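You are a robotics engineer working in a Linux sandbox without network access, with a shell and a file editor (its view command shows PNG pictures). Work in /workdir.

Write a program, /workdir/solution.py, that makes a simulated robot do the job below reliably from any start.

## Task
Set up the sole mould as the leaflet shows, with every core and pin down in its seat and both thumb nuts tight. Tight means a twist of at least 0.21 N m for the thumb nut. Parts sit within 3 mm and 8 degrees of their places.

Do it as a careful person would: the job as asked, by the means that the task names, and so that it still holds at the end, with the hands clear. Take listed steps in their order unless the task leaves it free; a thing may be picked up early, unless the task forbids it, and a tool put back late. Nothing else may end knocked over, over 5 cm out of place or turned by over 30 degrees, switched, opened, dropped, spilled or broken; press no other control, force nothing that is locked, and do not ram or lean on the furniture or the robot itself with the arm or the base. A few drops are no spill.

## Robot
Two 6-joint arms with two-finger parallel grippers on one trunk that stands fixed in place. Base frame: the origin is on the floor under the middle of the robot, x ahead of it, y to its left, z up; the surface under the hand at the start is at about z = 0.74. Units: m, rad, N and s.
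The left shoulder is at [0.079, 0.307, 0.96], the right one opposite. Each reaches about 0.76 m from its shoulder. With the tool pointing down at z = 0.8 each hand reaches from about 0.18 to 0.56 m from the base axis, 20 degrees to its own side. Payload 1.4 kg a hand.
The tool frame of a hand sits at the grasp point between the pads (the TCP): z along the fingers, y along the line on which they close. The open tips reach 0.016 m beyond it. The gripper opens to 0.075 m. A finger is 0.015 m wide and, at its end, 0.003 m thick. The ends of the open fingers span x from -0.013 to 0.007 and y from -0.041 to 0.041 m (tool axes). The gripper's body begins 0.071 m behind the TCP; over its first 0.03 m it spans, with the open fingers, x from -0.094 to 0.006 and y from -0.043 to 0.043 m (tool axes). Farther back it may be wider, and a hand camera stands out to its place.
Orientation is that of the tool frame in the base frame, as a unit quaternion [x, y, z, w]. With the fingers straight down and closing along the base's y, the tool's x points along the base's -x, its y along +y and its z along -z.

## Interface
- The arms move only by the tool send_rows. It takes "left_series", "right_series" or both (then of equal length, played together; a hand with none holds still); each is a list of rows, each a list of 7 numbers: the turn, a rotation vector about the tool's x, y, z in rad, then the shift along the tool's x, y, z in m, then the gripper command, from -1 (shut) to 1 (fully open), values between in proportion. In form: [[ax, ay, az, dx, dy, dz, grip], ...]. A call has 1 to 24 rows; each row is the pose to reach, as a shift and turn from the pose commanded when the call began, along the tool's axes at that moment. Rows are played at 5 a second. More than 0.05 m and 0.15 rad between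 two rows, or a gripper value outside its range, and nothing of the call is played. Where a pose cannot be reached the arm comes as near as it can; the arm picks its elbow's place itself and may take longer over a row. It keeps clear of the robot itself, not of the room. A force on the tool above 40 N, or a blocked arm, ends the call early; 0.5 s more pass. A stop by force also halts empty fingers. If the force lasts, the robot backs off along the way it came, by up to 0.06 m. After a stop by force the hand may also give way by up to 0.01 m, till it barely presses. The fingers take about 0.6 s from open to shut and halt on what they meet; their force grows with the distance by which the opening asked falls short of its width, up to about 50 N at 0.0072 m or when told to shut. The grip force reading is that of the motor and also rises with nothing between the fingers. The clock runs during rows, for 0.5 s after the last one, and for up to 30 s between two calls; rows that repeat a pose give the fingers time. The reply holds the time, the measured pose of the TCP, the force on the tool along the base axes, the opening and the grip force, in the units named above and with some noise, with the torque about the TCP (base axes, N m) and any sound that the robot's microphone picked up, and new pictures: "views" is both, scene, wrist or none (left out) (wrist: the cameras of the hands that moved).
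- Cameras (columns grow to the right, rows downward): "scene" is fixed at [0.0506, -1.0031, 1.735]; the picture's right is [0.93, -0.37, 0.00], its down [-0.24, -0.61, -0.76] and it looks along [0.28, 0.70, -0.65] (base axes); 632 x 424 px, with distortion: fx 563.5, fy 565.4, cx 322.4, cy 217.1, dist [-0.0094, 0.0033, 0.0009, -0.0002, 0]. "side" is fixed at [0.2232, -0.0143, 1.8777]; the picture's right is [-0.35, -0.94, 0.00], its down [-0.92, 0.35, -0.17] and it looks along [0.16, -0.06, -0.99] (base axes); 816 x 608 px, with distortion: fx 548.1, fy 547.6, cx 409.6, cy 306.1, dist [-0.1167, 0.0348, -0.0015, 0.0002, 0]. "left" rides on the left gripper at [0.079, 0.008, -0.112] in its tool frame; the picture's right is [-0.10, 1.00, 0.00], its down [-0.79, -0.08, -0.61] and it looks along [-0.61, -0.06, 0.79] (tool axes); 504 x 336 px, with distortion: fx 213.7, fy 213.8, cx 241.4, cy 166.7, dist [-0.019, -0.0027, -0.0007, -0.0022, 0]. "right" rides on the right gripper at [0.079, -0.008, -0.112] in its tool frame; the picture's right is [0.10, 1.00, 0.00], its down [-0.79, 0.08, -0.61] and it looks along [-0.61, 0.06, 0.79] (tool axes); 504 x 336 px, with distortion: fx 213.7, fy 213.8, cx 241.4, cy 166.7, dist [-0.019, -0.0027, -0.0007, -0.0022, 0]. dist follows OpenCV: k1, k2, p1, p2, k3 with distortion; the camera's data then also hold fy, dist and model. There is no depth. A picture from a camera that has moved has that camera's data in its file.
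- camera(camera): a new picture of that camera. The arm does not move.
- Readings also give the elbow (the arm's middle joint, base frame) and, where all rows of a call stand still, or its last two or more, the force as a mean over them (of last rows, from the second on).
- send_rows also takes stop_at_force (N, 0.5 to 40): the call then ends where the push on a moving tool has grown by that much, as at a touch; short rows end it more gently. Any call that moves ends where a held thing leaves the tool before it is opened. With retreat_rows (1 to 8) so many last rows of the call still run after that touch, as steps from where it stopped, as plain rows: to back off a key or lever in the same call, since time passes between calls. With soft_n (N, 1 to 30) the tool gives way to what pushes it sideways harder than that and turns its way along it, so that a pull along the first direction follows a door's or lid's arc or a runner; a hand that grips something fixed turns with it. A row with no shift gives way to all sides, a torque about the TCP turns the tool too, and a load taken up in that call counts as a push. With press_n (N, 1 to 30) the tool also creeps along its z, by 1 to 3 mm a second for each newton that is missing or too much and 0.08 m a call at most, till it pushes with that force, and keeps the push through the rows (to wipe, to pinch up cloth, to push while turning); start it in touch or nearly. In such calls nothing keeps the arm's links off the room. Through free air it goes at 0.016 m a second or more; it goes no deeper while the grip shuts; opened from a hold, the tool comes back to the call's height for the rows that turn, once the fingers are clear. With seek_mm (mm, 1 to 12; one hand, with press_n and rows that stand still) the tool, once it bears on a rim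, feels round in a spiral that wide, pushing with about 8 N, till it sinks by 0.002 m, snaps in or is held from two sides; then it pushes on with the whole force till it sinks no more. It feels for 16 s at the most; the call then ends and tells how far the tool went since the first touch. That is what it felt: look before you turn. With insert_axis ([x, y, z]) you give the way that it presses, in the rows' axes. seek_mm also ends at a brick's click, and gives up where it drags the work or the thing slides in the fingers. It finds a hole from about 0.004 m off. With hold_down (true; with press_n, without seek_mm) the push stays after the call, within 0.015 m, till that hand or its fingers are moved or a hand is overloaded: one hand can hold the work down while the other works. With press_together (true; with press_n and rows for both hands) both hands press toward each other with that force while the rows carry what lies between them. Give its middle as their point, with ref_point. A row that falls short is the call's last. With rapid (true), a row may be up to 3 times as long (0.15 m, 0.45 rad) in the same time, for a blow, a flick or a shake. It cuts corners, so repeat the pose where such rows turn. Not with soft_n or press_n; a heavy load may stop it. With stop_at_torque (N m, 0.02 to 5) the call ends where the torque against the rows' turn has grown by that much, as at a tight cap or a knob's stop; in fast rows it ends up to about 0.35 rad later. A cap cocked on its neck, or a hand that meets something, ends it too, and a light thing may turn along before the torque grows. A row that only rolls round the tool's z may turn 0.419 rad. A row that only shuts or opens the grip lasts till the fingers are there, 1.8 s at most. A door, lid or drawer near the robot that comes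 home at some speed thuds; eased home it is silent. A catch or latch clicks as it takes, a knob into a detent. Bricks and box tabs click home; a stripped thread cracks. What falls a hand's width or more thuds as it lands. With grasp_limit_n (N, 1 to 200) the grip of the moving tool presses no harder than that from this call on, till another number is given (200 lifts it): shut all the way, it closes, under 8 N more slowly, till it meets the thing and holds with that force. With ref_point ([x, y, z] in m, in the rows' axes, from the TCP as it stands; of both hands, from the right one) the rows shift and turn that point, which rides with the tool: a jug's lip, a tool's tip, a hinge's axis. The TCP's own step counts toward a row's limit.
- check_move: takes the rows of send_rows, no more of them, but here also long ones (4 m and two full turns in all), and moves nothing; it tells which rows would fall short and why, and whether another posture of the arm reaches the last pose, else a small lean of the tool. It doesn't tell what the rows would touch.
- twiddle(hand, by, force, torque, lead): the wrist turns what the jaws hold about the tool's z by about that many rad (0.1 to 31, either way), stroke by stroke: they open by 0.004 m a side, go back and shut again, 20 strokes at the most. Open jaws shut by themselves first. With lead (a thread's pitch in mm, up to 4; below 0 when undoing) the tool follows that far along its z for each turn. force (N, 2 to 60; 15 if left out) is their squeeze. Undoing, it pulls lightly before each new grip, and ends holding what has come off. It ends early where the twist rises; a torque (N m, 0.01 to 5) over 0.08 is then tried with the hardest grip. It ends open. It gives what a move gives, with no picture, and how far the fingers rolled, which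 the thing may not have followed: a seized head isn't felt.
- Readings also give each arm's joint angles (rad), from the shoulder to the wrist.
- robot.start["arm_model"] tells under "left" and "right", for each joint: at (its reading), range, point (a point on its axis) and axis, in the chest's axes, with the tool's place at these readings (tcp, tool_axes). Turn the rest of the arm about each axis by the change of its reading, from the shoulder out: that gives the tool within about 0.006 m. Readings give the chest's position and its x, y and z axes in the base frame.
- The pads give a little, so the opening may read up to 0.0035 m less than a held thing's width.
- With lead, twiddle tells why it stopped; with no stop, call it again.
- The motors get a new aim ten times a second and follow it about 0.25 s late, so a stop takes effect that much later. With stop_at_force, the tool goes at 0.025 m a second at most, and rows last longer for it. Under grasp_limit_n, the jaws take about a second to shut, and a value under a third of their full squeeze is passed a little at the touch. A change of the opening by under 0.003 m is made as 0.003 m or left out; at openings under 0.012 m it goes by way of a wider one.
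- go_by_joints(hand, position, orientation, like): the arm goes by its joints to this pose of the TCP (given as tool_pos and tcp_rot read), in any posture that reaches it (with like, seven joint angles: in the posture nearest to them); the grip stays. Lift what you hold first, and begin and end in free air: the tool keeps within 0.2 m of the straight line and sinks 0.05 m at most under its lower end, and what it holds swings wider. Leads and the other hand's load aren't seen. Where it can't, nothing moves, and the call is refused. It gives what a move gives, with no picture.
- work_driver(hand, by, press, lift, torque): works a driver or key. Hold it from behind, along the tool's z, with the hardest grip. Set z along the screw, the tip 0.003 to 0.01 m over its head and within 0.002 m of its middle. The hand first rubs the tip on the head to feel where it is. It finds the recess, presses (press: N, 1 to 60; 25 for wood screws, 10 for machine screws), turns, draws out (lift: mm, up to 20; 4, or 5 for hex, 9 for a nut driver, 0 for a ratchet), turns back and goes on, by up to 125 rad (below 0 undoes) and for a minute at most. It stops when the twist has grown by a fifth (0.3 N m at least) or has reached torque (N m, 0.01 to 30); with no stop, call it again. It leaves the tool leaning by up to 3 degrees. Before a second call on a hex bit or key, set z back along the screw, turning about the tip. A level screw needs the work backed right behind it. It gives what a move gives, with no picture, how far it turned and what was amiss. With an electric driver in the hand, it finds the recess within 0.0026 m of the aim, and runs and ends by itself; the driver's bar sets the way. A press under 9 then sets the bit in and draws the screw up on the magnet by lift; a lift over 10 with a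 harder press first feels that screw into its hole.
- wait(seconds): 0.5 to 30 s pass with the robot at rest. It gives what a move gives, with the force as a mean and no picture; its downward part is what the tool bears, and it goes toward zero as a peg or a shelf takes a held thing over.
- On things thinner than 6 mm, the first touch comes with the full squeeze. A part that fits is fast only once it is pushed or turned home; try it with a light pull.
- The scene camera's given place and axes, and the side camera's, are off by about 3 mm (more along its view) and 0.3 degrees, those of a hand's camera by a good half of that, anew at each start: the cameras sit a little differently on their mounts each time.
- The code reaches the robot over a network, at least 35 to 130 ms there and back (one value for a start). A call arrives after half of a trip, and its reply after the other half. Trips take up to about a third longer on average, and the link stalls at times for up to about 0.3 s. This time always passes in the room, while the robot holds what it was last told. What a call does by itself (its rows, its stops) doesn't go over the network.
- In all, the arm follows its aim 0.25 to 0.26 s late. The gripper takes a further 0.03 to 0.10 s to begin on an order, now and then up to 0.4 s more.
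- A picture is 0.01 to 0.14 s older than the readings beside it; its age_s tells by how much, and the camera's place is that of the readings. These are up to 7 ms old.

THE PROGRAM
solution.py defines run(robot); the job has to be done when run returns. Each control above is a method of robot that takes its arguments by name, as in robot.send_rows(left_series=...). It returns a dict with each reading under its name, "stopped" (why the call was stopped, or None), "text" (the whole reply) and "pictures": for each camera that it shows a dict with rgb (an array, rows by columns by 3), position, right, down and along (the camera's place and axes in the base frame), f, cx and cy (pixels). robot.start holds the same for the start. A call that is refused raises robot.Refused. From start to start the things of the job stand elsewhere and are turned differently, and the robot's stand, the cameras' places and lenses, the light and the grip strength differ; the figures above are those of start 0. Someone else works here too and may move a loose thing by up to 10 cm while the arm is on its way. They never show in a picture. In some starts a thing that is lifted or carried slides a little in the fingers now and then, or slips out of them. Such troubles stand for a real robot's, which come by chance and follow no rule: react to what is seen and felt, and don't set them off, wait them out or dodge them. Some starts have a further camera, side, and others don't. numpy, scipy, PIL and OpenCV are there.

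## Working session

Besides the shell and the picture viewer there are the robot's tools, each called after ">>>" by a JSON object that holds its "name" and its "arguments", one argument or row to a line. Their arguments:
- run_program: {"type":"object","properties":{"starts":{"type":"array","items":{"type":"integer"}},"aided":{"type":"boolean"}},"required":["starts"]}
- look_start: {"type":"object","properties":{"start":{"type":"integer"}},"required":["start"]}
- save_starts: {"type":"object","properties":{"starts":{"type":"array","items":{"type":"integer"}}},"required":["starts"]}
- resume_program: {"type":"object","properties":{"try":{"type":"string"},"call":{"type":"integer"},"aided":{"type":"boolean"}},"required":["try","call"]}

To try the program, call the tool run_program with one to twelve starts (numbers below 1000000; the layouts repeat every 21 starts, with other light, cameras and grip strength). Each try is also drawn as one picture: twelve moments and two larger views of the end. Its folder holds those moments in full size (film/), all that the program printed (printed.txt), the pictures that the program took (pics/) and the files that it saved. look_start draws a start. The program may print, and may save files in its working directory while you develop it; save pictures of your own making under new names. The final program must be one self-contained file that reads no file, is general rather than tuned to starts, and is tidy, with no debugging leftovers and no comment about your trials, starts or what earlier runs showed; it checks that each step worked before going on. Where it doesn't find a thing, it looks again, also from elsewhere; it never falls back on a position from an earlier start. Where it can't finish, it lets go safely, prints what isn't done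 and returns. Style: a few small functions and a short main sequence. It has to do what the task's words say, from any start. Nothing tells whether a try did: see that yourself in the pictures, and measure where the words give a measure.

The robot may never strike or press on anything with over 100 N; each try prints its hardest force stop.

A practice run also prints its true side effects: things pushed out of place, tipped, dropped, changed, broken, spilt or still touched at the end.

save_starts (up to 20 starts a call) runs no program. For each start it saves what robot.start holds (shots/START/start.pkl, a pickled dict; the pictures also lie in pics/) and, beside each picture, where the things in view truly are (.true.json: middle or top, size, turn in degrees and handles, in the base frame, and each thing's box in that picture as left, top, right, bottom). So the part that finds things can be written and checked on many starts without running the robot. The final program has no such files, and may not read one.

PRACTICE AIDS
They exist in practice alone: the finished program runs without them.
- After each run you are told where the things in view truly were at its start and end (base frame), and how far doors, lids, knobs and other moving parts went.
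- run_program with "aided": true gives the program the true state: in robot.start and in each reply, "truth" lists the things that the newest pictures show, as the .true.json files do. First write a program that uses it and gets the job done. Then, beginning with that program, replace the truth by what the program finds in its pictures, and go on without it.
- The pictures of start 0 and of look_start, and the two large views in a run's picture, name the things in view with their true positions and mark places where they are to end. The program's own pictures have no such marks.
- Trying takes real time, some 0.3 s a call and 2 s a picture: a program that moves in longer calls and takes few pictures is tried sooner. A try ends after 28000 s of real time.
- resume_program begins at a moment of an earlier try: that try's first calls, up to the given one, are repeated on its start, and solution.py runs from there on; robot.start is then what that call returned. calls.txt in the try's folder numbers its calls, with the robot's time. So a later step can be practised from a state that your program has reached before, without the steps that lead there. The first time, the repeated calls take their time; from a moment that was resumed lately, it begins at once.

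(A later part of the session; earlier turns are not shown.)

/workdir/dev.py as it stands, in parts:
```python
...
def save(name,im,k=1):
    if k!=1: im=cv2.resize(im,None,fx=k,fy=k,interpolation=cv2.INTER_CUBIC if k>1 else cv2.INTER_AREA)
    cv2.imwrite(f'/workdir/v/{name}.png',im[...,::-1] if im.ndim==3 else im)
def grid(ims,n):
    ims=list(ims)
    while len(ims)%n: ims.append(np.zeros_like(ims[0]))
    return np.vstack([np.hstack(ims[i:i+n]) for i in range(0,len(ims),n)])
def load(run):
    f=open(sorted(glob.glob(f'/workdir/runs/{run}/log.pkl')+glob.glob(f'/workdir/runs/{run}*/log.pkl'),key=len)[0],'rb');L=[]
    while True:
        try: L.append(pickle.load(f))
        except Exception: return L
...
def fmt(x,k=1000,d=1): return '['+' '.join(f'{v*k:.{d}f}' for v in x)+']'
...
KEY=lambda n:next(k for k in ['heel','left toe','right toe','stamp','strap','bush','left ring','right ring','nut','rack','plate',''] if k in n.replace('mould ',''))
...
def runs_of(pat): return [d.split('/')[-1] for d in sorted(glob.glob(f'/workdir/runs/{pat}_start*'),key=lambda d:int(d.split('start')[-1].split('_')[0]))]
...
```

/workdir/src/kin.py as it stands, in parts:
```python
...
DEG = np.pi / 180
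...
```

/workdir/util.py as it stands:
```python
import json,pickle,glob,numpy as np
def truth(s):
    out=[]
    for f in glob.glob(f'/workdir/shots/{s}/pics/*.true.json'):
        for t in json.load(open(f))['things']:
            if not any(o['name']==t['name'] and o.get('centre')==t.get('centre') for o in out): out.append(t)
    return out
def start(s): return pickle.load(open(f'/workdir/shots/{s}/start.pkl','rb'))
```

>>> {"name": "run_program", "arguments": {
  "starts": [146,147,148,149,150,151,152,153,154,155,156,157]
}}

```text
start 146: the program ran to its end; ended at 1148 s after 735 calls; force stops 0; side effects: none; picture: runs/029_start146/film.png
truly, at the start (base frame, m): heel core middle [0.427, 0.275, 0.75], turned -72.0 degrees; left toe core middle [0.579, 0.414, 0.749], turned -97.0 degrees; size stamp middle [0.477, -0.43, 0.761], turned -101.0 degrees; strap pin middle [0.52, -0.438, 0.761], turned -101.0 degrees; strap pin middle [0.513, -0.477, 0.761], turned -101.0 degrees; left mould ring middle [0.55, 0.176, 0.749], turned -87.0 degrees; heel core middle [0.434, 0.384, 0.75], turned -58.0 degrees; right toe core middle [0.559, 0.329, 0.749], turned -96.0 degrees; size stamp middle [0.47, -0.469, 0.761], turned -101.0 degrees; strap pin middle [0.56, -0.446, 0.761], turned -101.0 degrees; strap pin middle [0.552, -0.485, 0.761], turned -101.0 degrees; right mould ring middle [0.502, -0.27, 0.749], turned -63.0 degrees; sprue bush middle [0.597, -0.474, 0.76], turned -101.0 degrees; thumb nut middle [0.721, 0.243, 0.747], turned -92.0 degrees; thumb nut middle [0.638, 0.331, 0.747], turned -55.0 degrees; pin rack middle [0.534, -0.461, 0.75], turned -101.0 degrees
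truly, at the end (base frame, m): heel core middle [0.525, 0.019, 0.776], turned -91.0 degrees; left toe core middle [0.632, 0.019, 0.775], turned -90.0 degrees; size stamp middle [0.561, -0.119, 0.773], turned -90.0 degrees; strap pin middle [0.587, -0.001, 0.773], turned -91.0 degrees; strap pin middle [0.587, 0.039, 0.773], turned -89.0 degrees; left mould ring middle [0.577, 0.02, 0.781], turned -90.0 degrees; heel core middle [0.525, -0.119, 0.776], turned -90.0 degrees; right toe core middle [0.632, -0.119, 0.775], turned -90.0 degrees; size stamp middle [0.561, 0.019, 0.773], turned -87.0 degrees; strap pin middle [0.587, -0.139, 0.773], turned -90.0 degrees; strap pin middle [0.587, -0.099, 0.773], turned -90.0 degrees; right mould ring middle [0.577, -0.118, 0.781], turned -90.0 degrees; sprue bush middle [0.555, -0.05, 0.772], turned -60.0 degrees; thumb nut middle [0.477, -0.119, 0.791], turned -172.0 degrees; thumb nut middle [0.477, 0.019, 0.791], turned -116.0 degrees; pin rack middle [0.537, -0.46, 0.75], turned -101.0 degrees
Trouble with the right size stamp: it slipped out of the fingers.
Trouble with the right size stamp: it is not where it was.
The mould is set up.

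start 147: the program ran to its end; ended at 1515 s after 873 calls; force stops 0; side effects: none; picture: runs/029_start147/film.png
truly, at the start (base frame, m): heel core middle [0.394, 0.298, 0.75], turned -113.0 degrees; left toe core middle [0.573, 0.394, 0.749], turned -110.0 degrees; size stamp middle [0.51, -0.391, 0.761], turned -115.0 degrees; strap pin middle [0.55, -0.409, 0.761], turned -115.0 degrees; strap pin middle [0.533, -0.445, 0.761], turned -115.0 degrees; left mould ring middle [0.469, 0.168, 0.749], turned -100.0 degrees; heel core middle [0.461, 0.294, 0.75], turned -86.0 degrees; right toe core middle [0.563, 0.312, 0.749], turned -101.0 degrees; size stamp middle [0.493, -0.427, 0.761], turned -115.0 degrees; strap pin middle [0.586, -0.426, 0.761], turned -115.0 degrees; strap pin middle [0.569, -0.462, 0.761], turned -115.0 degrees; right mould ring middle [0.558, -0.253, 0.749], turned -97.0 degrees; sprue bush middle [0.616, -0.462, 0.76], turned -115.0 degrees; thumb nut middle [0.66, 0.232, 0.747], turned -95.0 degrees; thumb nut middle [0.783, 0.235, 0.747], turned -55.0 degrees; pin rack middle [0.558, -0.435, 0.75], turned -115.0 degrees
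truly, at the end (base frame, m): heel core middle [0.525, 0.019, 0.776], turned -90.0 degrees; left toe core middle [0.632, 0.019, 0.775], turned -90.0 degrees; size stamp middle [0.561, -0.119, 0.773], turned -89.0 degrees; strap pin middle [0.587, -0.001, 0.773], turned -93.0 degrees; strap pin middle [0.587, 0.039, 0.773], turned -89.0 degrees; left mould ring middle [0.577, 0.02, 0.781], turned -90.0 degrees; heel core middle [0.524, -0.119, 0.776], turned -90.0 degrees; right toe core middle [0.633, -0.119, 0.775], turned -90.0 degrees; size stamp middle [0.561, 0.019, 0.773], turned -91.0 degrees; strap pin middle [0.587, -0.139, 0.773], turned -90.0 degrees; strap pin middle [0.587, -0.099, 0.773], turned -90.0 degrees; right mould ring middle [0.577, -0.118, 0.781], turned -90.0 degrees; sprue bush middle [0.555, -0.05, 0.772], turned -92.0 degrees; thumb nut middle [0.477, 0.019, 0.791], turned -58.0 degrees; thumb nut middle [0.477, -0.119, 0.791], turned -113.0 degrees; pin rack middle [0.559, -0.429, 0.75], turned -116.0 degrees
Trouble with the left toe core: it slipped out of the fingers.
Trouble with the left toe core: it slipped out of the fingers.
Trouble with the left toe core: it has shifted in the fingers.
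Trouble with the right toe core: it has shifted in the fingers.
Trouble with the left thumb nut: it is not where it was.
The mould is set up.

start 148: the program ran to its end; ended at 1187 s after 762 calls; force stops 0; side effects: none; picture: runs/029_start148/film.png
truly, at the start (base frame, m): heel core middle [0.395, 0.269, 0.75], turned -86.0 degrees; left toe core middle [0.56, 0.416, 0.749], turned -86.0 degrees; size stamp middle [0.413, -0.392, 0.761], turned -111.0 degrees; strap pin middle [0.454, -0.408, 0.761], turned -111.0 degrees; strap pin middle [0.44, -0.446, 0.761], turned -111.0 degrees; left mould ring middle [0.504, 0.158, 0.749], turned -101.0 degrees; heel core middle [0.476, 0.367, 0.75], turned -72.0 degrees; right toe core middle [0.566, 0.283, 0.749], turned -116.0 degrees; size stamp middle [0.399, -0.43, 0.761], turned -111.0 degrees; strap pin middle [0.492, -0.423, 0.761], turned -111.0 degrees; strap pin middle [0.477, -0.46, 0.761], turned -111.0 degrees; right mould ring middle [0.573, -0.268, 0.749], turned -104.0 degrees; sprue bush middle [0.523, -0.457, 0.76], turned -111.0 degrees; thumb nut middle [0.637, 0.282, 0.747], turned -100.0 degrees; thumb nut middle [0.79, 0.242, 0.747], turned -88.0 degrees; pin rack middle [0.464, -0.434, 0.75], turned -111.0 degrees
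truly, at the end (base frame, m): heel core middle [0.525, 0.02, 0.776], turned -90.0 degrees; left toe core middle [0.633, 0.019, 0.775], turned -90.0 degrees; size stamp middle [0.561, -0.119, 0.773], turned -92.0 degrees; strap pin middle [0.587, -0.001, 0.773], turned -92.0 degrees; strap pin middle [0.587, 0.039, 0.773], turned -92.0 degrees; left mould ring middle [0.578, 0.019, 0.781], turned -90.0 degrees; heel core middle [0.524, -0.119, 0.776], turned -90.0 degrees; right toe core middle [0.632, -0.119, 0.775], turned -90.0 degrees; size stamp middle [0.561, 0.019, 0.773], turned -91.0 degrees; strap pin middle [0.587, -0.139, 0.773], turned -91.0 degrees; strap pin middle [0.587, -0.099, 0.773], turned -91.0 degrees; right mould ring middle [0.578, -0.119, 0.781], turned -90.0 degrees; sprue bush middle [0.555, -0.05, 0.772], turned -91.0 degrees; thumb nut middle [0.477, 0.019, 0.791], turned -143.0 degrees; thumb nut middle [0.477, -0.119, 0.791], turned -149.0 degrees; pin rack middle [0.466, -0.431, 0.75], turned -113.0 degrees
Trouble with the right heel core: it is not where it was.
Trouble with the right toe core: it has shifted in the fingers.
The mould is set up.

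start 149: the program ran to its end; ended at 1181 s after 756 calls; force stops 0; side effects: none; picture: runs/029_start149/film.png
truly, at the start (base frame, m): heel core middle [0.424, 0.265, 0.75], turned -90.0 degrees; left toe core middle [0.579, 0.392, 0.749], turned -57.0 degrees; size stamp middle [0.402, -0.382, 0.761], turned -99.0 degrees; strap pin middle [0.445, -0.389, 0.761], turned -99.0 degrees; strap pin middle [0.439, -0.429, 0.761], turned -99.0 degrees; left mould ring middle [0.581, 0.153, 0.749], turned -93.0 degrees; heel core middle [0.441, 0.355, 0.75], turned -55.0 degrees; right toe core middle [0.585, 0.273, 0.749], turned -90.0 degrees; size stamp middle [0.395, -0.422, 0.761], turned -99.0 degrees; strap pin middle [0.484, -0.396, 0.761], turned -99.0 degrees; strap pin middle [0.478, -0.435, 0.761], turned -99.0 degrees; right mould ring middle [0.491, -0.256, 0.749], turned -90.0 degrees; sprue bush middle [0.523, -0.423, 0.76], turned -99.0 degrees; thumb nut middle [0.72, 0.307, 0.747], turned -90.0 degrees; thumb nut middle [0.712, 0.382, 0.747], turned -98.0 degrees; pin rack middle [0.46, -0.412, 0.75], turned -99.0 degrees
truly, at the end (base frame, m): heel core middle [0.525, 0.019, 0.776], turned -90.0 degrees; left toe core middle [0.633, 0.019, 0.775], turned -90.0 degrees; size stamp middle [0.561, -0.119, 0.773], turned -88.0 degrees; strap pin middle [0.587, -0.001, 0.773], turned -91.0 degrees; strap pin middle [0.587, 0.039, 0.773], turned -91.0 degrees; left mould ring middle [0.576, 0.02, 0.781], turned -90.0 degrees; heel core middle [0.525, -0.119, 0.776], turned -90.0 degrees; right toe core middle [0.632, -0.119, 0.775], turned -90.0 degrees; size stamp middle [0.561, 0.019, 0.773], turned -89.0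 degrees; strap pin middle [0.587, -0.139, 0.773], turned -90.0 degrees; strap pin middle [0.587, -0.099, 0.773], turned -90.0 degrees; right mould ring middle [0.577, -0.118, 0.781], turned -90.0 degrees; sprue bush middle [0.555, -0.05, 0.772], turned -91.0 degrees; thumb nut middle [0.477, -0.119, 0.791], turned -179.0 degrees; thumb nut middle [0.477, 0.019, 0.791], turned -151.0 degrees; pin rack middle [0.461, -0.411, 0.75], turned -99.0 degrees
Trouble with the right thumb nut: it slipped out of the fingers.
The mould is set up.

start 150: the program ran to its end; ended at 1323 s after 841 calls; force stops 0; side effects: none; picture: runs/029_start150/film.png
truly, at the start (base frame, m): heel core middle [0.497, 0.26, 0.75], turned -123.0 degrees; left toe core middle [0.556, 0.39, 0.749], turned -95.0 degrees; size stamp middle [0.415, -0.412, 0.761], turned -98.0 degrees; strap pin middle [0.459, -0.419, 0.761], turned -98.0 degrees; strap pin middle [0.453, -0.458, 0.761], turned -98.0 degrees; left mould ring middle [0.603, 0.145, 0.749], turned -82.0 degrees; heel core middle [0.374, 0.372, 0.75], turned -66.0 degrees; right toe core middle [0.581, 0.278, 0.749], turned -77.0 degrees; size stamp middle [0.41, -0.452, 0.761], turned -98.0 degrees; strap pin middle [0.498, -0.425, 0.761], turned -98.0 degrees; strap pin middle [0.493, -0.464, 0.761], turned -98.0 degrees; right mould ring middle [0.602, -0.271, 0.749], turned -107.0 degrees; sprue bush middle [0.537, -0.45, 0.76], turned -98.0 degrees; thumb nut middle [0.744, 0.285, 0.747], turned -113.0 degrees; thumb nut middle [0.76, 0.34, 0.747], turned -69.0 degrees; pin rack middle [0.474, -0.441, 0.75], turned -98.0 degrees
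truly, at the end (base frame, m): heel core middle [0.525, -0.119, 0.776], turned -90.0 degrees; left toe core middle [0.632, 0.019, 0.775], turned -90.0 degrees; size stamp middle [0.561, -0.119, 0.773], turned -92.0 degrees; strap pin middle [0.587, -0.001, 0.773], turned -91.0 degrees; strap pin middle [0.587, 0.039, 0.773], turned -92.0 degrees; left mould ring middle [0.577, 0.02, 0.781], turned -90.0 degrees; heel core middle [0.524, 0.019, 0.776], turned -90.0 degrees; right toe core middle [0.632, -0.119, 0.775], turned -89.0 degrees; size stamp middle [0.561, 0.019, 0.773], turned -90.0 degrees; strap pin middle [0.587, -0.139, 0.773], turned -92.0 degrees; strap pin middle [0.587, -0.099, 0.773], turned -87.0 degrees; right mould ring middle [0.578, -0.118, 0.781], turned -90.0 degrees; sprue bush middle [0.555, -0.05, 0.772], turned -89.0 degrees; thumb nut middle [0.477, 0.019, 0.791], turned 123.0 degrees; thumb nut middle [0.477, -0.119, 0.791], turned 30.0 degrees; pin rack middle [0.474, -0.438, 0.75], turned -99.0 degrees
Trouble with the left toe core: it has shifted in the fingers.
Trouble with the right size stamp: it slipped out of the fingers.
Trouble with the right size stamp: it is not where it was.
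Trouble with the left thumb nut: it is not where it was.
Trouble with the right thumb nut: it slipped out of the fingers.
The mould is set up.

start 151: the program ran to its end; ended at 777 s after 449 calls; force stops 0; side effects: none; picture: runs/029_start151/film.png
truly, at the start (base frame, m): heel core middle [0.493, 0.278, 0.75], turned -101.0 degrees; left toe core middle [0.571, 0.377, 0.749], turned -99.0 degrees; size stamp middle [0.471, -0.449, 0.761], turned -69.0 degrees; strap pin middle [0.512, -0.433, 0.761], turned -69.0 degrees; strap pin middle [0.527, -0.471, 0.761], turned -69.0 degrees; left mould ring middle [0.506, 0.169, 0.749], turned -98.0 degrees; heel core middle [0.387, 0.287, 0.75], turned -49.0 degrees; right toe core middle [0.575, 0.292, 0.749], turned -114.0 degrees; size stamp middle [0.485, -0.486, 0.761], turned -69.0 degrees; strap pin middle [0.55, -0.419, 0.761], turned -69.0 degrees; strap pin middle [0.564, -0.456, 0.761], turned -69.0 degrees; right mould ring middle [0.658, -0.293, 0.749], turned -85.0 degrees; sprue bush middle [0.596, -0.423, 0.76], turned -69.0 degrees; thumb nut middle [0.669, 0.255, 0.747], turned -81.0 degrees; thumb nut middle [0.67, 0.333, 0.747], turned -71.0 degrees; pin rack middle [0.536, -0.446, 0.75], turned -69.0 degrees
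truly, at the end (base frame, m): heel core middle [0.525, -0.119, 0.776], turned -90.0 degrees; left toe core middle [0.632, 0.019, 0.775], turned -90.0 degrees; size stamp middle [0.561, 0.019, 0.773], turned -88.0 degrees; strap pin middle [0.587, 0.039, 0.773], turned -93.0 degrees; strap pin middle [0.587, -0.001, 0.773], turned -91.0 degrees; left mould ring middle [0.581, 0.013, 0.798], turned -90.0 degrees; heel core middle [0.525, 0.019, 0.776], turned -90.0 degrees; right toe core middle [0.632, -0.119, 0.775], turned -90.0 degrees; size stamp middle [0.561, -0.119, 0.773], turned -89.0 degrees; strap pin middle [0.587, -0.099, 0.773], turned -89.0 degrees; strap pin middle [0.587, -0.139, 0.773], turned -84.0 degrees; right mould ring middle [0.658, -0.293, 0.749], turned -85.0 degrees; sprue bush middle [0.555, -0.05, 0.772], turned -27.0 degrees; thumb nut middle [0.669, 0.255, 0.747], turned -81.0 degrees; thumb nut middle [0.67, 0.333, 0.747], turned -71.0 degrees; pin rack middle [0.537, -0.446, 0.75], turned -69.0 degrees
Trouble with the left ring: it slipped out of the fingers.
Trouble with the left ring: it is nowhere to be seen.
Stopped at the left ring: it is nowhere to be seen. Not done: left ring, right ring, left thumb nut, right thumb nut.

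start 152: the program ran to its end; ended at 1095 s after 698 calls; force stops 0; side effects: none; picture: runs/029_start152/film.png
truly, at the start (base frame, m): heel core middle [0.369, 0.263, 0.75], turned -112.0 degrees; left toe core middle [0.572, 0.406, 0.749], turned -108.0 degrees; size stamp middle [0.377, -0.418, 0.761], turned -67.0 degrees; strap pin middle [0.418, -0.401, 0.761], turned -67.0 degrees; strap pin middle [0.433, -0.438, 0.761], turned -67.0 degrees; left mould ring middle [0.609, 0.151, 0.749], turned -78.0 degrees; heel core middle [0.406, 0.374, 0.75], turned -95.0 degrees; right toe core middle [0.548, 0.317, 0.749], turned -98.0 degrees; size stamp middle [0.393, -0.454, 0.761], turned -67.0 degrees; strap pin middle [0.455, -0.385, 0.761], turned -67.0 degrees; strap pin middle [0.47, -0.422, 0.761], turned -67.0 degrees; right mould ring middle [0.602, -0.269, 0.749], turned -88.0 degrees; sprue bush middle [0.501, -0.387, 0.76], turned -67.0 degrees; thumb nut middle [0.698, 0.296, 0.747], turned -65.0 degrees; thumb nut middle [0.772, 0.367, 0.747], turned -117.0 degrees; pin rack middle [0.442, -0.412, 0.75], turned -67.0 degrees
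truly, at the end (base frame, m): heel core middle [0.524, 0.019, 0.776], turned -90.0 degrees; left toe core middle [0.633, 0.019, 0.775], turned -90.0 degrees; size stamp middle [0.561, 0.019, 0.773], turned -90.0 degrees; strap pin middle [0.587, 0.039, 0.773], turned -91.0 degrees; strap pin middle [0.587, -0.001, 0.773], turned -90.0 degrees; left mould ring middle [0.577, 0.02, 0.781], turned -90.0 degrees; heel core middle [0.525, -0.119, 0.776], turned -90.0 degrees; right toe core middle [0.632, -0.119, 0.775], turned -90.0 degrees; size stamp middle [0.561, -0.119, 0.773], turned -90.0 degrees; strap pin middle [0.587, -0.099, 0.773], turned -90.0 degrees; strap pin middle [0.587, -0.139, 0.773], turned -92.0 degrees; right mould ring middle [0.577, -0.118, 0.781], turned -90.0 degrees; sprue bush middle [0.555, -0.05, 0.772], turned -89.0 degrees; thumb nut middle [0.477, 0.019, 0.791], turned -118.0 degrees; thumb nut middle [0.477, -0.119, 0.791], turned 180.0 degrees; pin rack middle [0.443, -0.412, 0.75], turned -68.0 degrees
The mould is set up.

start 153: the program ran to its end; ended at 1035 s after 671 calls; force stops 0; side effects: none; picture: runs/029_start153/film.png
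truly, at the start (base frame, m): heel core middle [0.41, 0.268, 0.75], turned -99.0 degrees; left toe core middle [0.574, 0.384, 0.749], turned -88.0 degrees; size stamp middle [0.496, -0.457, 0.761], turned -63.0 degrees; strap pin middle [0.535, -0.436, 0.761], turned -63.0 degrees; strap pin middle [0.553, -0.472, 0.761], turned -63.0 degrees; left mould ring middle [0.526, 0.177, 0.749], turned -90.0 degrees; heel core middle [0.459, 0.367, 0.75], turned -43.0 degrees; right toe core middle [0.575, 0.305, 0.749], turned -109.0 degrees; size stamp middle [0.514, -0.492, 0.761], turned -63.0 degrees; strap pin middle [0.571, -0.418, 0.761], turned -63.0 degrees; strap pin middle [0.589, -0.454, 0.761], turned -63.0 degrees; right mould ring middle [0.46, -0.266, 0.749], turned -112.0 degrees; sprue bush middle [0.617, -0.417, 0.76], turned -63.0 degrees; thumb nut middle [0.692, 0.298, 0.747], turned -83.0 degrees; thumb nut middle [0.663, 0.397, 0.747], turned -81.0 degrees; pin rack middle [0.56, -0.446, 0.75], turned -63.0 degrees
truly, at the end (base frame, m): heel core middle [0.525, 0.019, 0.776], turned -89.0 degrees; left toe core middle [0.632, 0.019, 0.775], turned -90.0 degrees; size stamp middle [0.561, 0.019, 0.773], turned -91.0 degrees; strap pin middle [0.587, 0.039, 0.773], turned -92.0 degrees; strap pin middle [0.587, -0.001, 0.773], turned -13.0 degrees; left mould ring middle [0.577, 0.02, 0.781], turned -90.0 degrees; heel core middle [0.525, -0.119, 0.776], turned -90.0 degrees; right toe core middle [0.632, -0.119, 0.775], turned -90.0 degrees; size stamp middle [0.561, -0.119, 0.773], turned -91.0 degrees; strap pin middle [0.587, -0.099, 0.773], turned -33.0 degrees; strap pin middle [0.587, -0.139, 0.773], turned -30.0 degrees; right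 mould ring middle [0.577, -0.119, 0.781], turned -90.0 degrees; sprue bush middle [0.555, -0.05, 0.772], turned -16.0 degrees; thumb nut middle [0.477, -0.119, 0.791], turned -152.0 degrees; thumb nut middle [0.477, 0.019, 0.791], turned -131.0 degrees; pin rack middle [0.561, -0.442, 0.75], turned -63.0 degrees
The mould is set up.

start 154: the program ran to its end; ended at 1129 s after 700 calls; force stops 0; side effects: none; picture: runs/029_start154/film.png
truly, at the start (base frame, m): heel core middle [0.398, 0.151, 0.75], turned -95.0 degrees; left toe core middle [0.555, 0.397, 0.749], turned -80.0 degrees; size stamp middle [0.495, -0.471, 0.761], turned -61.0 degrees; strap pin middle [0.533, -0.45, 0.761], turned -61.0 degrees; strap pin middle [0.553, -0.485, 0.761], turned -61.0 degrees; left mould ring middle [0.571, 0.147, 0.749], turned -93.0 degrees; heel core middle [0.418, 0.312, 0.75], turned -39.0 degrees; right toe core middle [0.559, 0.303, 0.749], turned -102.0 degrees; size stamp middle [0.514, -0.506, 0.761], turned -61.0 degrees; strap pin middle [0.568, -0.43, 0.761], turned -61.0 degrees; strap pin middle [0.588, -0.465, 0.761], turned -61.0 degrees; right mould ring middle [0.48, -0.3, 0.749], turned -95.0 degrees; sprue bush middle [0.615, -0.427, 0.76], turned -61.0 degrees; thumb nut middle [0.73, 0.307, 0.747], turned -91.0 degrees; thumb nut middle [0.678, 0.371, 0.747], turned -103.0 degrees; pin rack middle [0.559, -0.459, 0.75], turned -61.0 degrees
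truly, at the end (base frame, m): heel core middle [0.525, 0.019, 0.776], turned -90.0 degrees; left toe core middle [0.632, 0.019, 0.775], turned -90.0 degrees; size stamp middle [0.561, 0.019, 0.773], turned -90.0 degrees; strap pin middle [0.587, 0.039, 0.773], turned -30.0 degrees; strap pin middle [0.587, -0.001, 0.773], turned -13.0 degrees; left mould ring middle [0.576, 0.02, 0.781], turned -90.0 degrees; heel core middle [0.525, -0.119, 0.776], turned -90.0 degrees; right toe core middle [0.632, -0.119, 0.775], turned -90.0 degrees; size stamp middle [0.56, -0.119, 0.773], turned -90.0 degrees; strap pin middle [0.587, -0.099, 0.773], turned -30.0 degrees; strap pin middle [0.587, -0.139, 0.773], turned -30.0 degrees; right mould ring middle [0.577, -0.118, 0.781], turned -90.0 degrees; sprue bush middle [0.555, -0.05, 0.772], turned -16.0 degrees; thumb nut middle [0.477, -0.119, 0.791], turned -152.0 degrees; thumb nut middle [0.477, 0.019, 0.791], turned 138.0 degrees; pin rack middle [0.559, -0.459, 0.75], turned -60.0 degrees
Trouble with the left thumb nut: it is not where it was.
The mould is set up.

start 155: the program ran to its end; ended at 1080 s after 671 calls; force stops 0; side effects: none; picture: runs/029_start155/film.png
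truly, at the start (base frame, m): heel core middle [0.357, 0.202, 0.75], turned -88.0 degrees; left toe core middle [0.598, 0.416, 0.749], turned -97.0 degrees; size stamp middle [0.487, -0.429, 0.761], turned -63.0 degrees; strap pin middle [0.526, -0.409, 0.761], turned -63.0 degrees; strap pin middle [0.544, -0.445, 0.761], turned -63.0 degrees; left mould ring middle [0.546, 0.158, 0.749], turned -91.0 degrees; heel core middle [0.477, 0.404, 0.75], turned -85.0 degrees; right toe core middle [0.576, 0.311, 0.749], turned -94.0 degrees; size stamp middle [0.505, -0.465, 0.761], turned -63.0 degrees; strap pin middle [0.562, -0.391, 0.761], turned -63.0 degrees; strap pin middle [0.58, -0.426, 0.761], turned -63.0 degrees; right mould ring middle [0.538, -0.273, 0.749], turned -90.0 degrees; sprue bush middle [0.608, -0.389, 0.76], turned -63.0 degrees; thumb nut middle [0.747, 0.301, 0.747], turned -76.0 degrees; thumb nut middle [0.696, 0.262, 0.747], turned -94.0 degrees; pin rack middle [0.551, -0.419, 0.75], turned -63.0 degrees
truly, at the end (base frame, m): heel core middle [0.524, 0.019, 0.776], turned -90.0 degrees; left toe core middle [0.633, 0.019, 0.775], turned -90.0 degrees; size stamp middle [0.561, 0.019, 0.773], turned -89.0 degrees; strap pin middle [0.587, 0.039, 0.773], turned -91.0 degrees; strap pin middle [0.587, -0.001, 0.773], turned -16.0 degrees; left mould ring middle [0.577, 0.02, 0.781], turned -90.0 degrees; heel core middle [0.524, -0.119, 0.776], turned -90.0 degrees; right toe core middle [0.632, -0.119, 0.775], turned -90.0 degrees; size stamp middle [0.561, -0.119, 0.773], turned -90.0 degrees; strap pin middle [0.587, -0.099, 0.773], turned -88.0 degrees; strap pin middle [0.587, -0.139, 0.773], turned -29.0 degrees; right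 mould ring middle [0.577, -0.118, 0.781], turned -90.0 degrees; sprue bush middle [0.555, -0.05, 0.772], turned -30.0 degrees; thumb nut middle [0.477, -0.119, 0.791], turned -139.0 degrees; thumb nut middle [0.477, 0.019, 0.791], turned -162.0 degrees; pin rack middle [0.554, -0.416, 0.75], turned -62.0 degrees
The mould is set up.

start 156: the program ran to its end; ended at 1032 s after 685 calls; force stops 0; side effects: none; picture: runs/029_start156/film.png
truly, at the start (base frame, m): heel core middle [0.394, 0.195, 0.75], turned -105.0 degrees; left toe core middle [0.564, 0.373, 0.749], turned -85.0 degrees; size stamp middle [0.48, -0.396, 0.761], turned -117.0 degrees; strap pin middle [0.519, -0.416, 0.761], turned -117.0 degrees; strap pin middle [0.501, -0.452, 0.761], turned -117.0 degrees; left mould ring middle [0.587, 0.167, 0.749], turned -80.0 degrees; heel core middle [0.36, 0.267, 0.75], turned -71.0 degrees; right toe core middle [0.577, 0.289, 0.749], turned -100.0 degrees; size stamp middle [0.462, -0.432, 0.761], turned -117.0 degrees; strap pin middle [0.555, -0.434, 0.761], turned -117.0 degrees; strap pin middle [0.537, -0.47, 0.761], turned -117.0 degrees; right mould ring middle [0.524, -0.296, 0.749], turned -94.0 degrees; sprue bush middle [0.584, -0.47, 0.76], turned -117.0 degrees; thumb nut middle [0.752, 0.255, 0.747], turned -67.0 degrees; thumb nut middle [0.703, 0.334, 0.747], turned -122.0 degrees; pin rack middle [0.526, -0.442, 0.75], turned -117.0 degrees
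truly, at the end (base frame, m): heel core middle [0.525, -0.119, 0.776], turned -91.0 degrees; left toe core middle [0.632, 0.019, 0.775], turned -90.0 degrees; size stamp middle [0.561, -0.119, 0.773], turned -90.0 degrees; strap pin middle [0.587, -0.001, 0.773], turned -90.0 degrees; strap pin middle [0.587, 0.039, 0.773], turned -90.0 degrees; left mould ring middle [0.577, 0.02, 0.781], turned -90.0 degrees; heel core middle [0.524, 0.019, 0.776], turned -91.0 degrees; right toe core middle [0.633, -0.119, 0.775], turned -89.0 degrees; size stamp middle [0.561, 0.019, 0.773], turned -89.0 degrees; strap pin middle [0.587, -0.139, 0.773], turned -90.0 degrees; strap pin middle [0.587, -0.099, 0.773], turned -89.0 degrees; right mould ring middle [0.577, -0.118, 0.781], turned -90.0 degrees; sprue bush middle [0.555, -0.05, 0.772], turned -90.0 degrees; thumb nut middle [0.477, -0.119, 0.791], turned -132.0 degrees; thumb nut middle [0.477, 0.019, 0.791], turned -144.0 degrees; pin rack middle [0.527, -0.44, 0.75], turned -117.0 degrees
The mould is set up.

start 157: the program ran to its end; ended at 1177 s after 778 calls; force stops 0; side effects: none; picture: runs/029_start157/film.png
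truly, at the start (base frame, m): heel core middle [0.369, 0.181, 0.75], turned -98.0 degrees; left toe core middle [0.586, 0.389, 0.749], turned -80.0 degrees; size stamp middle [0.362, -0.409, 0.761], turned -86.0 degrees; strap pin middle [0.406, -0.406, 0.761], turned -86.0 degrees; strap pin middle [0.408, -0.446, 0.761], turned -86.0 degrees; left mould ring middle [0.681, 0.158, 0.749], turned -87.0 degrees; heel core middle [0.448, 0.224, 0.75], turned -90.0 degrees; right toe core middle [0.549, 0.281, 0.749], turned -100.0 degrees; size stamp middle [0.364, -0.449, 0.761], turned -86.0 degrees; strap pin middle [0.445, -0.404, 0.761], turned -86.0 degrees; strap pin middle [0.448, -0.443, 0.761], turned -86.0 degrees; right mould ring middle [0.583, -0.303, 0.749], turned -90.0 degrees; sprue bush middle [0.489, -0.421, 0.76], turned -86.0 degrees; thumb nut middle [0.761, 0.258, 0.747], turned -84.0 degrees; thumb nut middle [0.755, 0.37, 0.747], turned -94.0 degrees; pin rack middle [0.425, -0.425, 0.75], turned -86.0 degrees
truly, at the end (base frame, m): heel core middle [0.525, 0.019, 0.776], turned -90.0 degrees; left toe core middle [0.633, 0.019, 0.775], turned -90.0 degrees; size stamp middle [0.561, 0.019, 0.773], turned -91.0 degrees; strap pin middle [0.587, 0.039, 0.773], turned -90.0 degrees; strap pin middle [0.587, -0.001, 0.773], turned -88.0 degrees; left mould ring middle [0.577, 0.02, 0.781], turned -90.0 degrees; heel core middle [0.524, -0.119, 0.776], turned -90.0 degrees; right toe core middle [0.632, -0.119, 0.775], turned -89.0 degrees; size stamp middle [0.561, -0.119, 0.773], turned -89.0 degrees; strap pin middle [0.587, -0.099, 0.773], turned -88.0 degrees; strap pin middle [0.587, -0.139, 0.773], turned -91.0 degrees; right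 mould ring middle [0.578, -0.118, 0.781], turned -90.0 degrees; sprue bush middle [0.555, -0.05, 0.772], turned -91.0 degrees; thumb nut middle [0.477, -0.119, 0.791], turned -140.0 degrees; thumb nut middle [0.477, 0.019, 0.791], turned 137.0 degrees; pin rack middle [0.426, -0.425, 0.75], turned -86.0 degrees
Trouble with the left toe core: it is not where it was.
The mould is set up.
```

```bash
cd /workdir; cp solution.py old/final_029.py; cp -r src old/src12; ls runs/029_start151/pics | wc -l; ls runs/029_start151/pics | tail -64 | tr '\n' ' '; sed -n 365,400p runs/029_start151/calls.txt | tr '\n' ';'; cat runs/029_start151/pics/$(ls runs/029_start151/pics | grep json | tail -1)
```

```text
398
424_left.json 424_left.png 426_left.json 426_left.png 428_left.json 428_left.png 434_left.json 434_left.png 436_left.json 436_left.png 438_left.json 438_left.png 441_left.json 441_left.png 443_left.json 443_left.png 445_left.json 445_left.png 447_side.json 447_side.png 449_left.json 449_left.png 452_left.json 452_left.png 454_left.json 454_left.png 456_scene.json 456_scene.png 458_left.json 458_left.png 460_left.json 460_left.png 462_left.json 462_left.png 464_left.json 464_left.png 466_left.json 466_left.png 469_left.json 469_left.png 472_right.json 472_right.png 474_right.json 474_right.png 476_right.json 476_right.png 480_left.json 480_left.png 482_left.json 482_left.png 484_left.json 484_left.png 486_left.json 486_left.png 488_left.json 488_left.png 490_left.json 490_left.png 494_right.json 494_right.png 496_right.json 496_right.png 498_right.json 498_right.png 365 517.6 s send_rows;366 520.0 s send_rows;367 520.0 s camera;368 521.5 s send_rows;369 523.7 s send_rows;370 523.8 s camera;371 528.5 s send_rows;372 531.9 s send_rows;373 532.0 s camera;374 534.2 s send_rows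;375 534.3 s camera;376 536.2 s send_rows;377 536.3 s camera;378 537.7 s send_rows;379 537.8 s camera;380 539.3 s send_rows;381 539.3 s camera;382 542.0 s send_rows;383 542.1 s camera;384 544.6 s send_rows;385 547.7 s send_rows;386 548.5 s go_by_joints;387 549.3 s go_by_joints;388 552.8 s send_rows;389 552.9 s camera;390 555.3 s send_rows;391 555.4 s camera;392 557.9 s send_rows;393 557.9 s camera;394 574.0 s send_rows;395 574.0 s camera;396 577.1 s send_rows;397 577.1 s camera;398 580.6 s send_rows;399 580.7 s camera;400 595.4 s send_rows;{"position": [0.3796, -0.4967, 1.0103], "right": [-0.9865, 0.1637, 0.0029], "down": [0.1312, 0.7793, 0.6129], "along": [0.098, 0.6049, -0.7902], "f": 213.7, "cx": 241.4, "cy": 166.7, "fy": 213.8, "dist": [-0.019, -0.0027, -0.0007, -0.0022, 0], "model": "radial", "age_s": 0.128}
```

View /workdir/runs/029_start151/film.png

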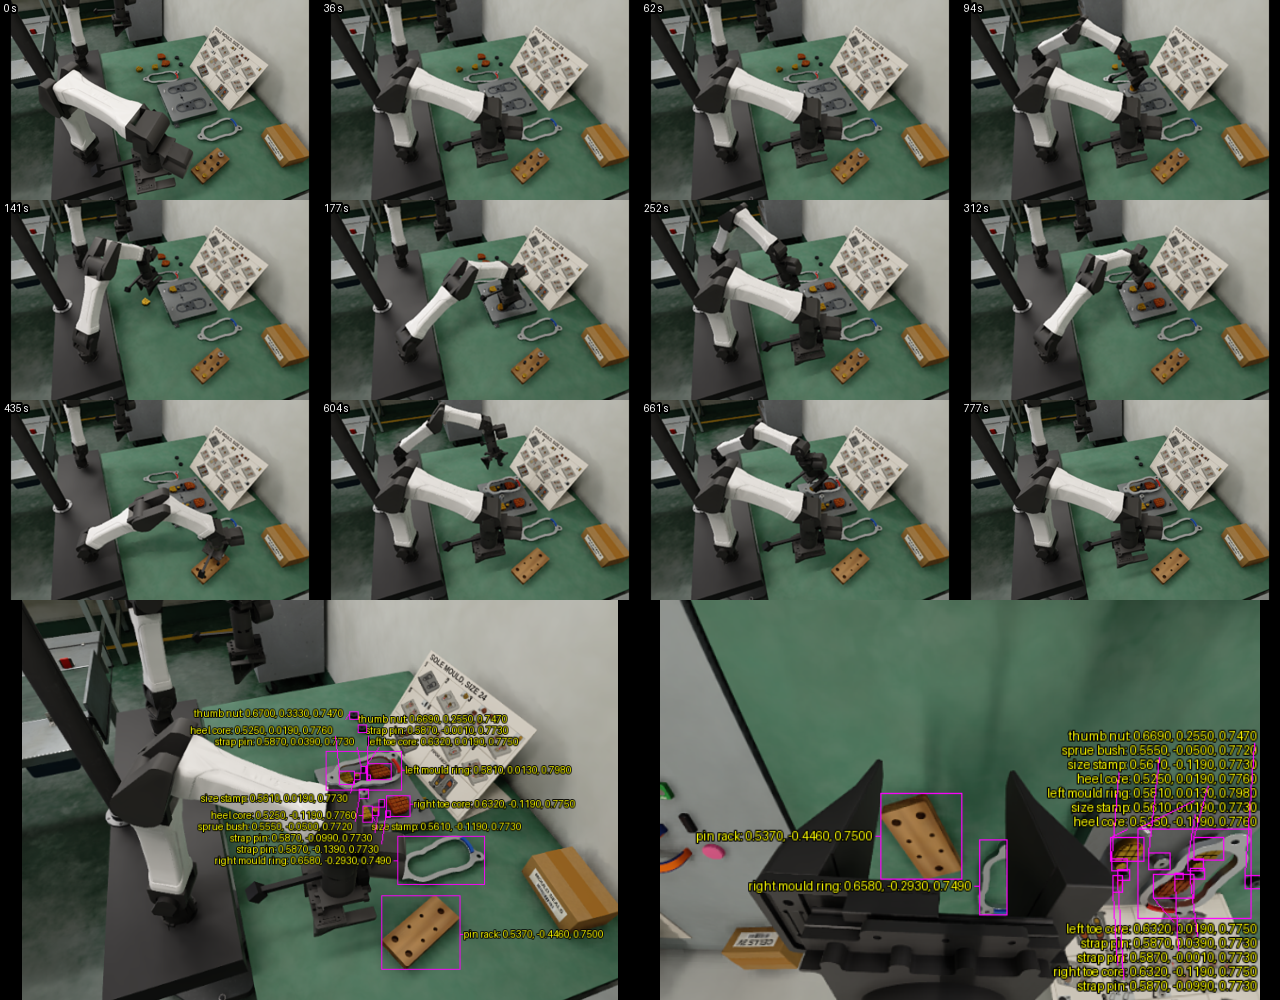

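```bash
cd /workdir; python3 - <<'E'
exec(open('dev.py').read())
ims=[cv2.imread(f'runs/029_start151/pics/{n}_left.png')[...,::-1] for n in (428,434,436,438,449,454)]
save('a',grid(ims,3))
E
grep -n "def " dev.py | tail -8; sed -n '/def world_of/,$p' dev.py; cat exp/exam.py
```

```text
107:def troubles(pat,extra='slid'):
117:def runs_of(pat): return [d.split('/')[-1] for d in sorted(glob.glob(f'/workdir/runs/{pat}_start*'),key=lambda d:int(d.split('start')[-1].split('_')[0]))]
118:def entries(pat):
128:def recov(pat,only=None,w=1500):
146:def crop(g,name,w=50,T=None,size=300,lines=False,gm=0.8):
152:def world_of(L,g):
159:def found_world(run,c):
163:def marked(g,key,at=None,k=1):
def world_of(L,g):
    w=World(Fake(L[0][2]))
    for t in w.things:
        T=g['things'].get(t.name)
        if t.hole and T is not None and 'pin rack' in g['things'] and abs(T[2,3]-0.746)<1e-6: continue
        t.parent,t.local=None,T
    return w
def found_world(run,c):
    L=load(run);LK=looks(run,L);w=world_of(L,LK[max(k for k in LK if k<=c)])
    g=next(g for n,g,r,k in L if n=='found' and k==c);p=next(t for t in w.parts if t.name==g['thing']);w.put(p,g['T']);p.handled=True
    return w,p,LK
def marked(g,key,at=None,k=1):
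    im=overlay(g,k,lines=False);M=g['things']['plate']@inv(flat(0.579,-0.05,TABLE,-np.pi/2))
    for o in g['truth'] or []:
        if 'centre' in o and KEY(o['name'])==key and (at is None or np.hypot(*np.subtract(o['centre'][:2],at))<0.01):
            u=view_of(g).project(apply(M,o['centre']))*k;cv2.circle(im,tuple(np.int32(u).tolist()),25*k,(255,0,0),1);cv2.putText(im,str(o['tilt']),tuple((np.int32(u)+22).tolist()),0,0.4,(255,0,0),1)
    return im
"""replays examine on the recorded views"""
exec(open('dev.py').read())
EV=pickle.load(open('exp/events'+os.environ.get('EVS','')+'.pkl','rb'))
def world_at(e):
    w=World(Fake(e['start']));g=e['looks'][-1]
    for t in w.things: t.parent,t.local=None,g['things'].get(t.name)
    part=next(t for t in w.parts if t.name==e['name']);part.handled=True;return w,part
def replay(i):
    global views_of,note
    e=EV[i];w,part=world_at(e);V=[view_of(g) for g in e['looks']];V=[v for i,v in enumerate(V) if all(np.abs(difference(v.T,u.T)).max()>0.04 for u in V[:i])];views_of=lambda *a:V;O=[]
    def note(n,**k):
        if n=='option': O.append(k)
    t=time.time();spot,agreed=examine(w,part,None,[s for s in (part.hole,w.seats[w.parts.index(part)]) if s and s.known]);part.local=spot and spot.T
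    out=f"{i} {e['run']} {e['c']} {KEY(e['name'])} "
    def near(T): 
        p=apply(T,MID[KEY(part.name)]);o=min(e['truth'],key=lambda o:np.linalg.norm(o['centre']-p),default=None)
        return (np.linalg.norm(o['centre']-p)*1000,o['tilt']) if o else (999,0)
    if part.known:
        d,tl=near(part.T);mine=np.arccos(np.clip(part.T[2,2],-1,1))/DEG;s,fr,ln=next((o['scores'],o['free'],o['lengths']*1000) for o in O if np.allclose(o['T'],part.T,atol=1e-6))
        out+=f"{'lead' if not agreed else 'ok ' if d<7 and abs(tl-mine)<15 else 'BAD'} d{d:.0f} t{mine:.0f}/{tl} {np.median(s):.2f} ev{(s+0.1)@ln:.0f}{' FREE'*(fr>0)}"
    else: out+='NONE'
    return out+f" false {max([np.median(o['scores']) for o in O if near(o['T'])[0]>20],default=-9):.2f} {time.time()-t:.0f}s"
def main(sel):
    from multiprocessing import Pool
    cv2.setNumThreads(1)
    for r in Pool(2).imap(replay,[i for i,e in enumerate(EV) if any(s in e['name'] or s==str(i) for s in sel)]): print(r,flush=True)

def show(idx,name='a',true=False):
    global views_of
    ims=[]
    for i in idx:
        e=EV[i];w,part=world_at(e);V=[view_of(g) for g in e['looks']];views_of=lambda *a:V
        spot,agreed=examine(w,part,None,[s for s in (part.hole,w.seats[w.parts.index(part)]) if s and s.known])[:2]
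        print(i,xyz(spot.T),agreed)
        row=[crop(g,part.name,40,spot.T,240,True) for g in e['looks']]
        ims+=row+[0*row[0]]*(3-len(row))
    save(name,grid(ims,6))
if __name__=='__main__' and len(sys.argv)>1: main(sys.argv[1:])
```

View /workdir/v/a.png

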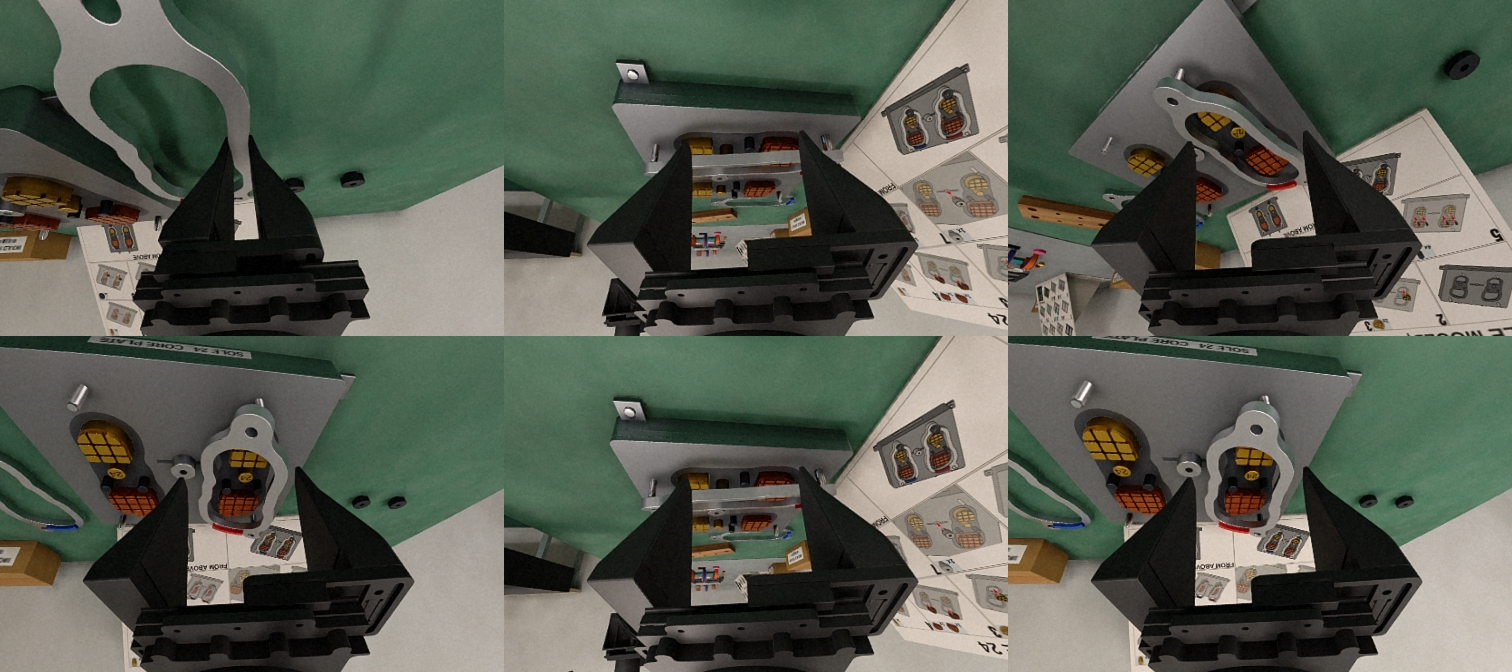

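```bash
cd /workdir; python3 - <<'E'
exec(open('dev.py').read())
from collections import Counter
C=Counter();N=0
for pat in('017','019','021','022','023','024','026','027','028'):
    for run in runs_of(pat):
        try: L=load(run)
        except Exception: continue
        N+=1
        took=None
        for i,(n,g,r,c) in enumerate(L):
            if n=='took': took=c;p0=st
            if n=='plan': plan=g
            if n=='state' and g['hand']==(plan['hand'] if 'plan' in dir() else ''): st=g['tool'][:3,3]
            if n=='trouble' and 'slipped' in g['text']:
                f=next((g2 for n2,g2,_,_ in L[i:] if n2=='found'),None)
                C[KEY(g['thing']).split()[-1]]+=1
                print(run[:3]+run[9:],KEY(g['thing']),c-took,'F' if plan['final'] else '-',fmt(p0[:2],100,0),fmt(st,100,0),f and (fmt(f['T'][:3,3],100,0)+' t%.0f'%(np.arccos(np.clip(f['T'][2,2],-1,1))/DEG)))
print(N,C)
E
```

```text
01720 bush 6 F [60 -47] [62 -28 85] [63 -42 77] t180
01726 heel 5 F [40 6] [40 7 86] [37 9 74] t0
01726 stamp 6 F [37 -42] [50 -33 86] [38 -34 75] t90
01941 right toe 6 - [56 34] [49 13 86] None
01945 heel 5 - [36 37] [38 37 84] [32 35 76] t180
01946 right toe 5 - [57 30] [58 30 87] [59 30 77] t90
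02143 strap 10 F [49 -46] [59 -10 81] [59 -10 76] t0
02143 nut 3 F [65 28] [65 28 79] [65 28 74] t0
02164 stamp 5 F [40 -43] [41 -43 85] [41 -43 77] t90
02272 heel 6 F [39 19] [48 7 86] [41 12 74] t0
02277 left toe 3 F [55 41] [57 41 81] [57 41 74] t0
02278 left toe 3 F [54 41] [55 42 81] [54 41 74] t0
02278 right toe 16 F [35 -0] [63 -11 80] [63 -11 77] t0
02279 right toe 5 - [56 31] [57 31 85] [57 31 74] t0
02279 right toe 8 - [56 32] [35 -0 81] [35 -0 74] t0
02280 bush 3 F [49 -42] [49 -42 81] [50 -42 75] t0
02282 left toe 3 F [57 39] [59 40 81] [58 39 74] t0
02282 nut 5 F [70 27] [70 27 85] [79 24 74] t0
02386 heel 3 F [44 27] [45 27 80] [44 27 74] t0
02386 heel 5 F [44 27] [45 27 86] [54 26 76] t180
02387 nut 3 F [35 0] [35 0 78] [35 -0 74] t0
02392 heel 5 F [36 20] [37 20 86] [42 20 74] t0
02392 heel 5 - [48 40] [49 40 85] [58 41 76] t90
02399 bush 3 F [54 -46] [54 -46 81] [54 -46 75] t0
02492 left ring 5 F [53 19] [55 19 86] [55 17 74] t0
024107 right ring 5 F [48 -29] [49 -29 85] [50 -26 74] t0
024108 bush 5 F [53 -45] [53 -45 81] [53 -45 75] t0
024110 left toe 5 F [56 41] [57 42 87] [54 40 74] t0
026116 right toe 3 - [58 29] [59 30 81] [58 29 74] t0
026116 stamp 3 F [43 -45] [43 -45 81] [43 -45 75] t0
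026117 heel 5 F [36 -0] [36 0 84] [35 1 74] t0
026117 right toe 5 F [35 0] [36 1 85] [35 1 74] t0
026123 left toe 6 F [55 38] [65 8 88] [65 16 77] t169
026123 left toe 3 - [35 -1] [35 -1 81] [36 1 77] t90
027126 right toe 8 - [56 32] [36 0 78] [34 1 74] t0
027131 heel 6 - [40 38] [43 14 86] [53 23 74] t0
027131 right toe 3 F [34 0] [35 2 81] [35 -0 74] t0
028136 heel 8 - [45 23] [36 -0 79] [38 0 76] t90
028138 heel 5 - [42 39] [42 39 85] [44 37 74] t0
028144 right toe 9 - [55 30] [36 0 78] [36 -0 74] t0
102 Counter({'toe': 16, 'heel': 11, 'bush': 4, 'stamp': 3, 'nut': 3, 'ring': 2, 'strap': 1})
```

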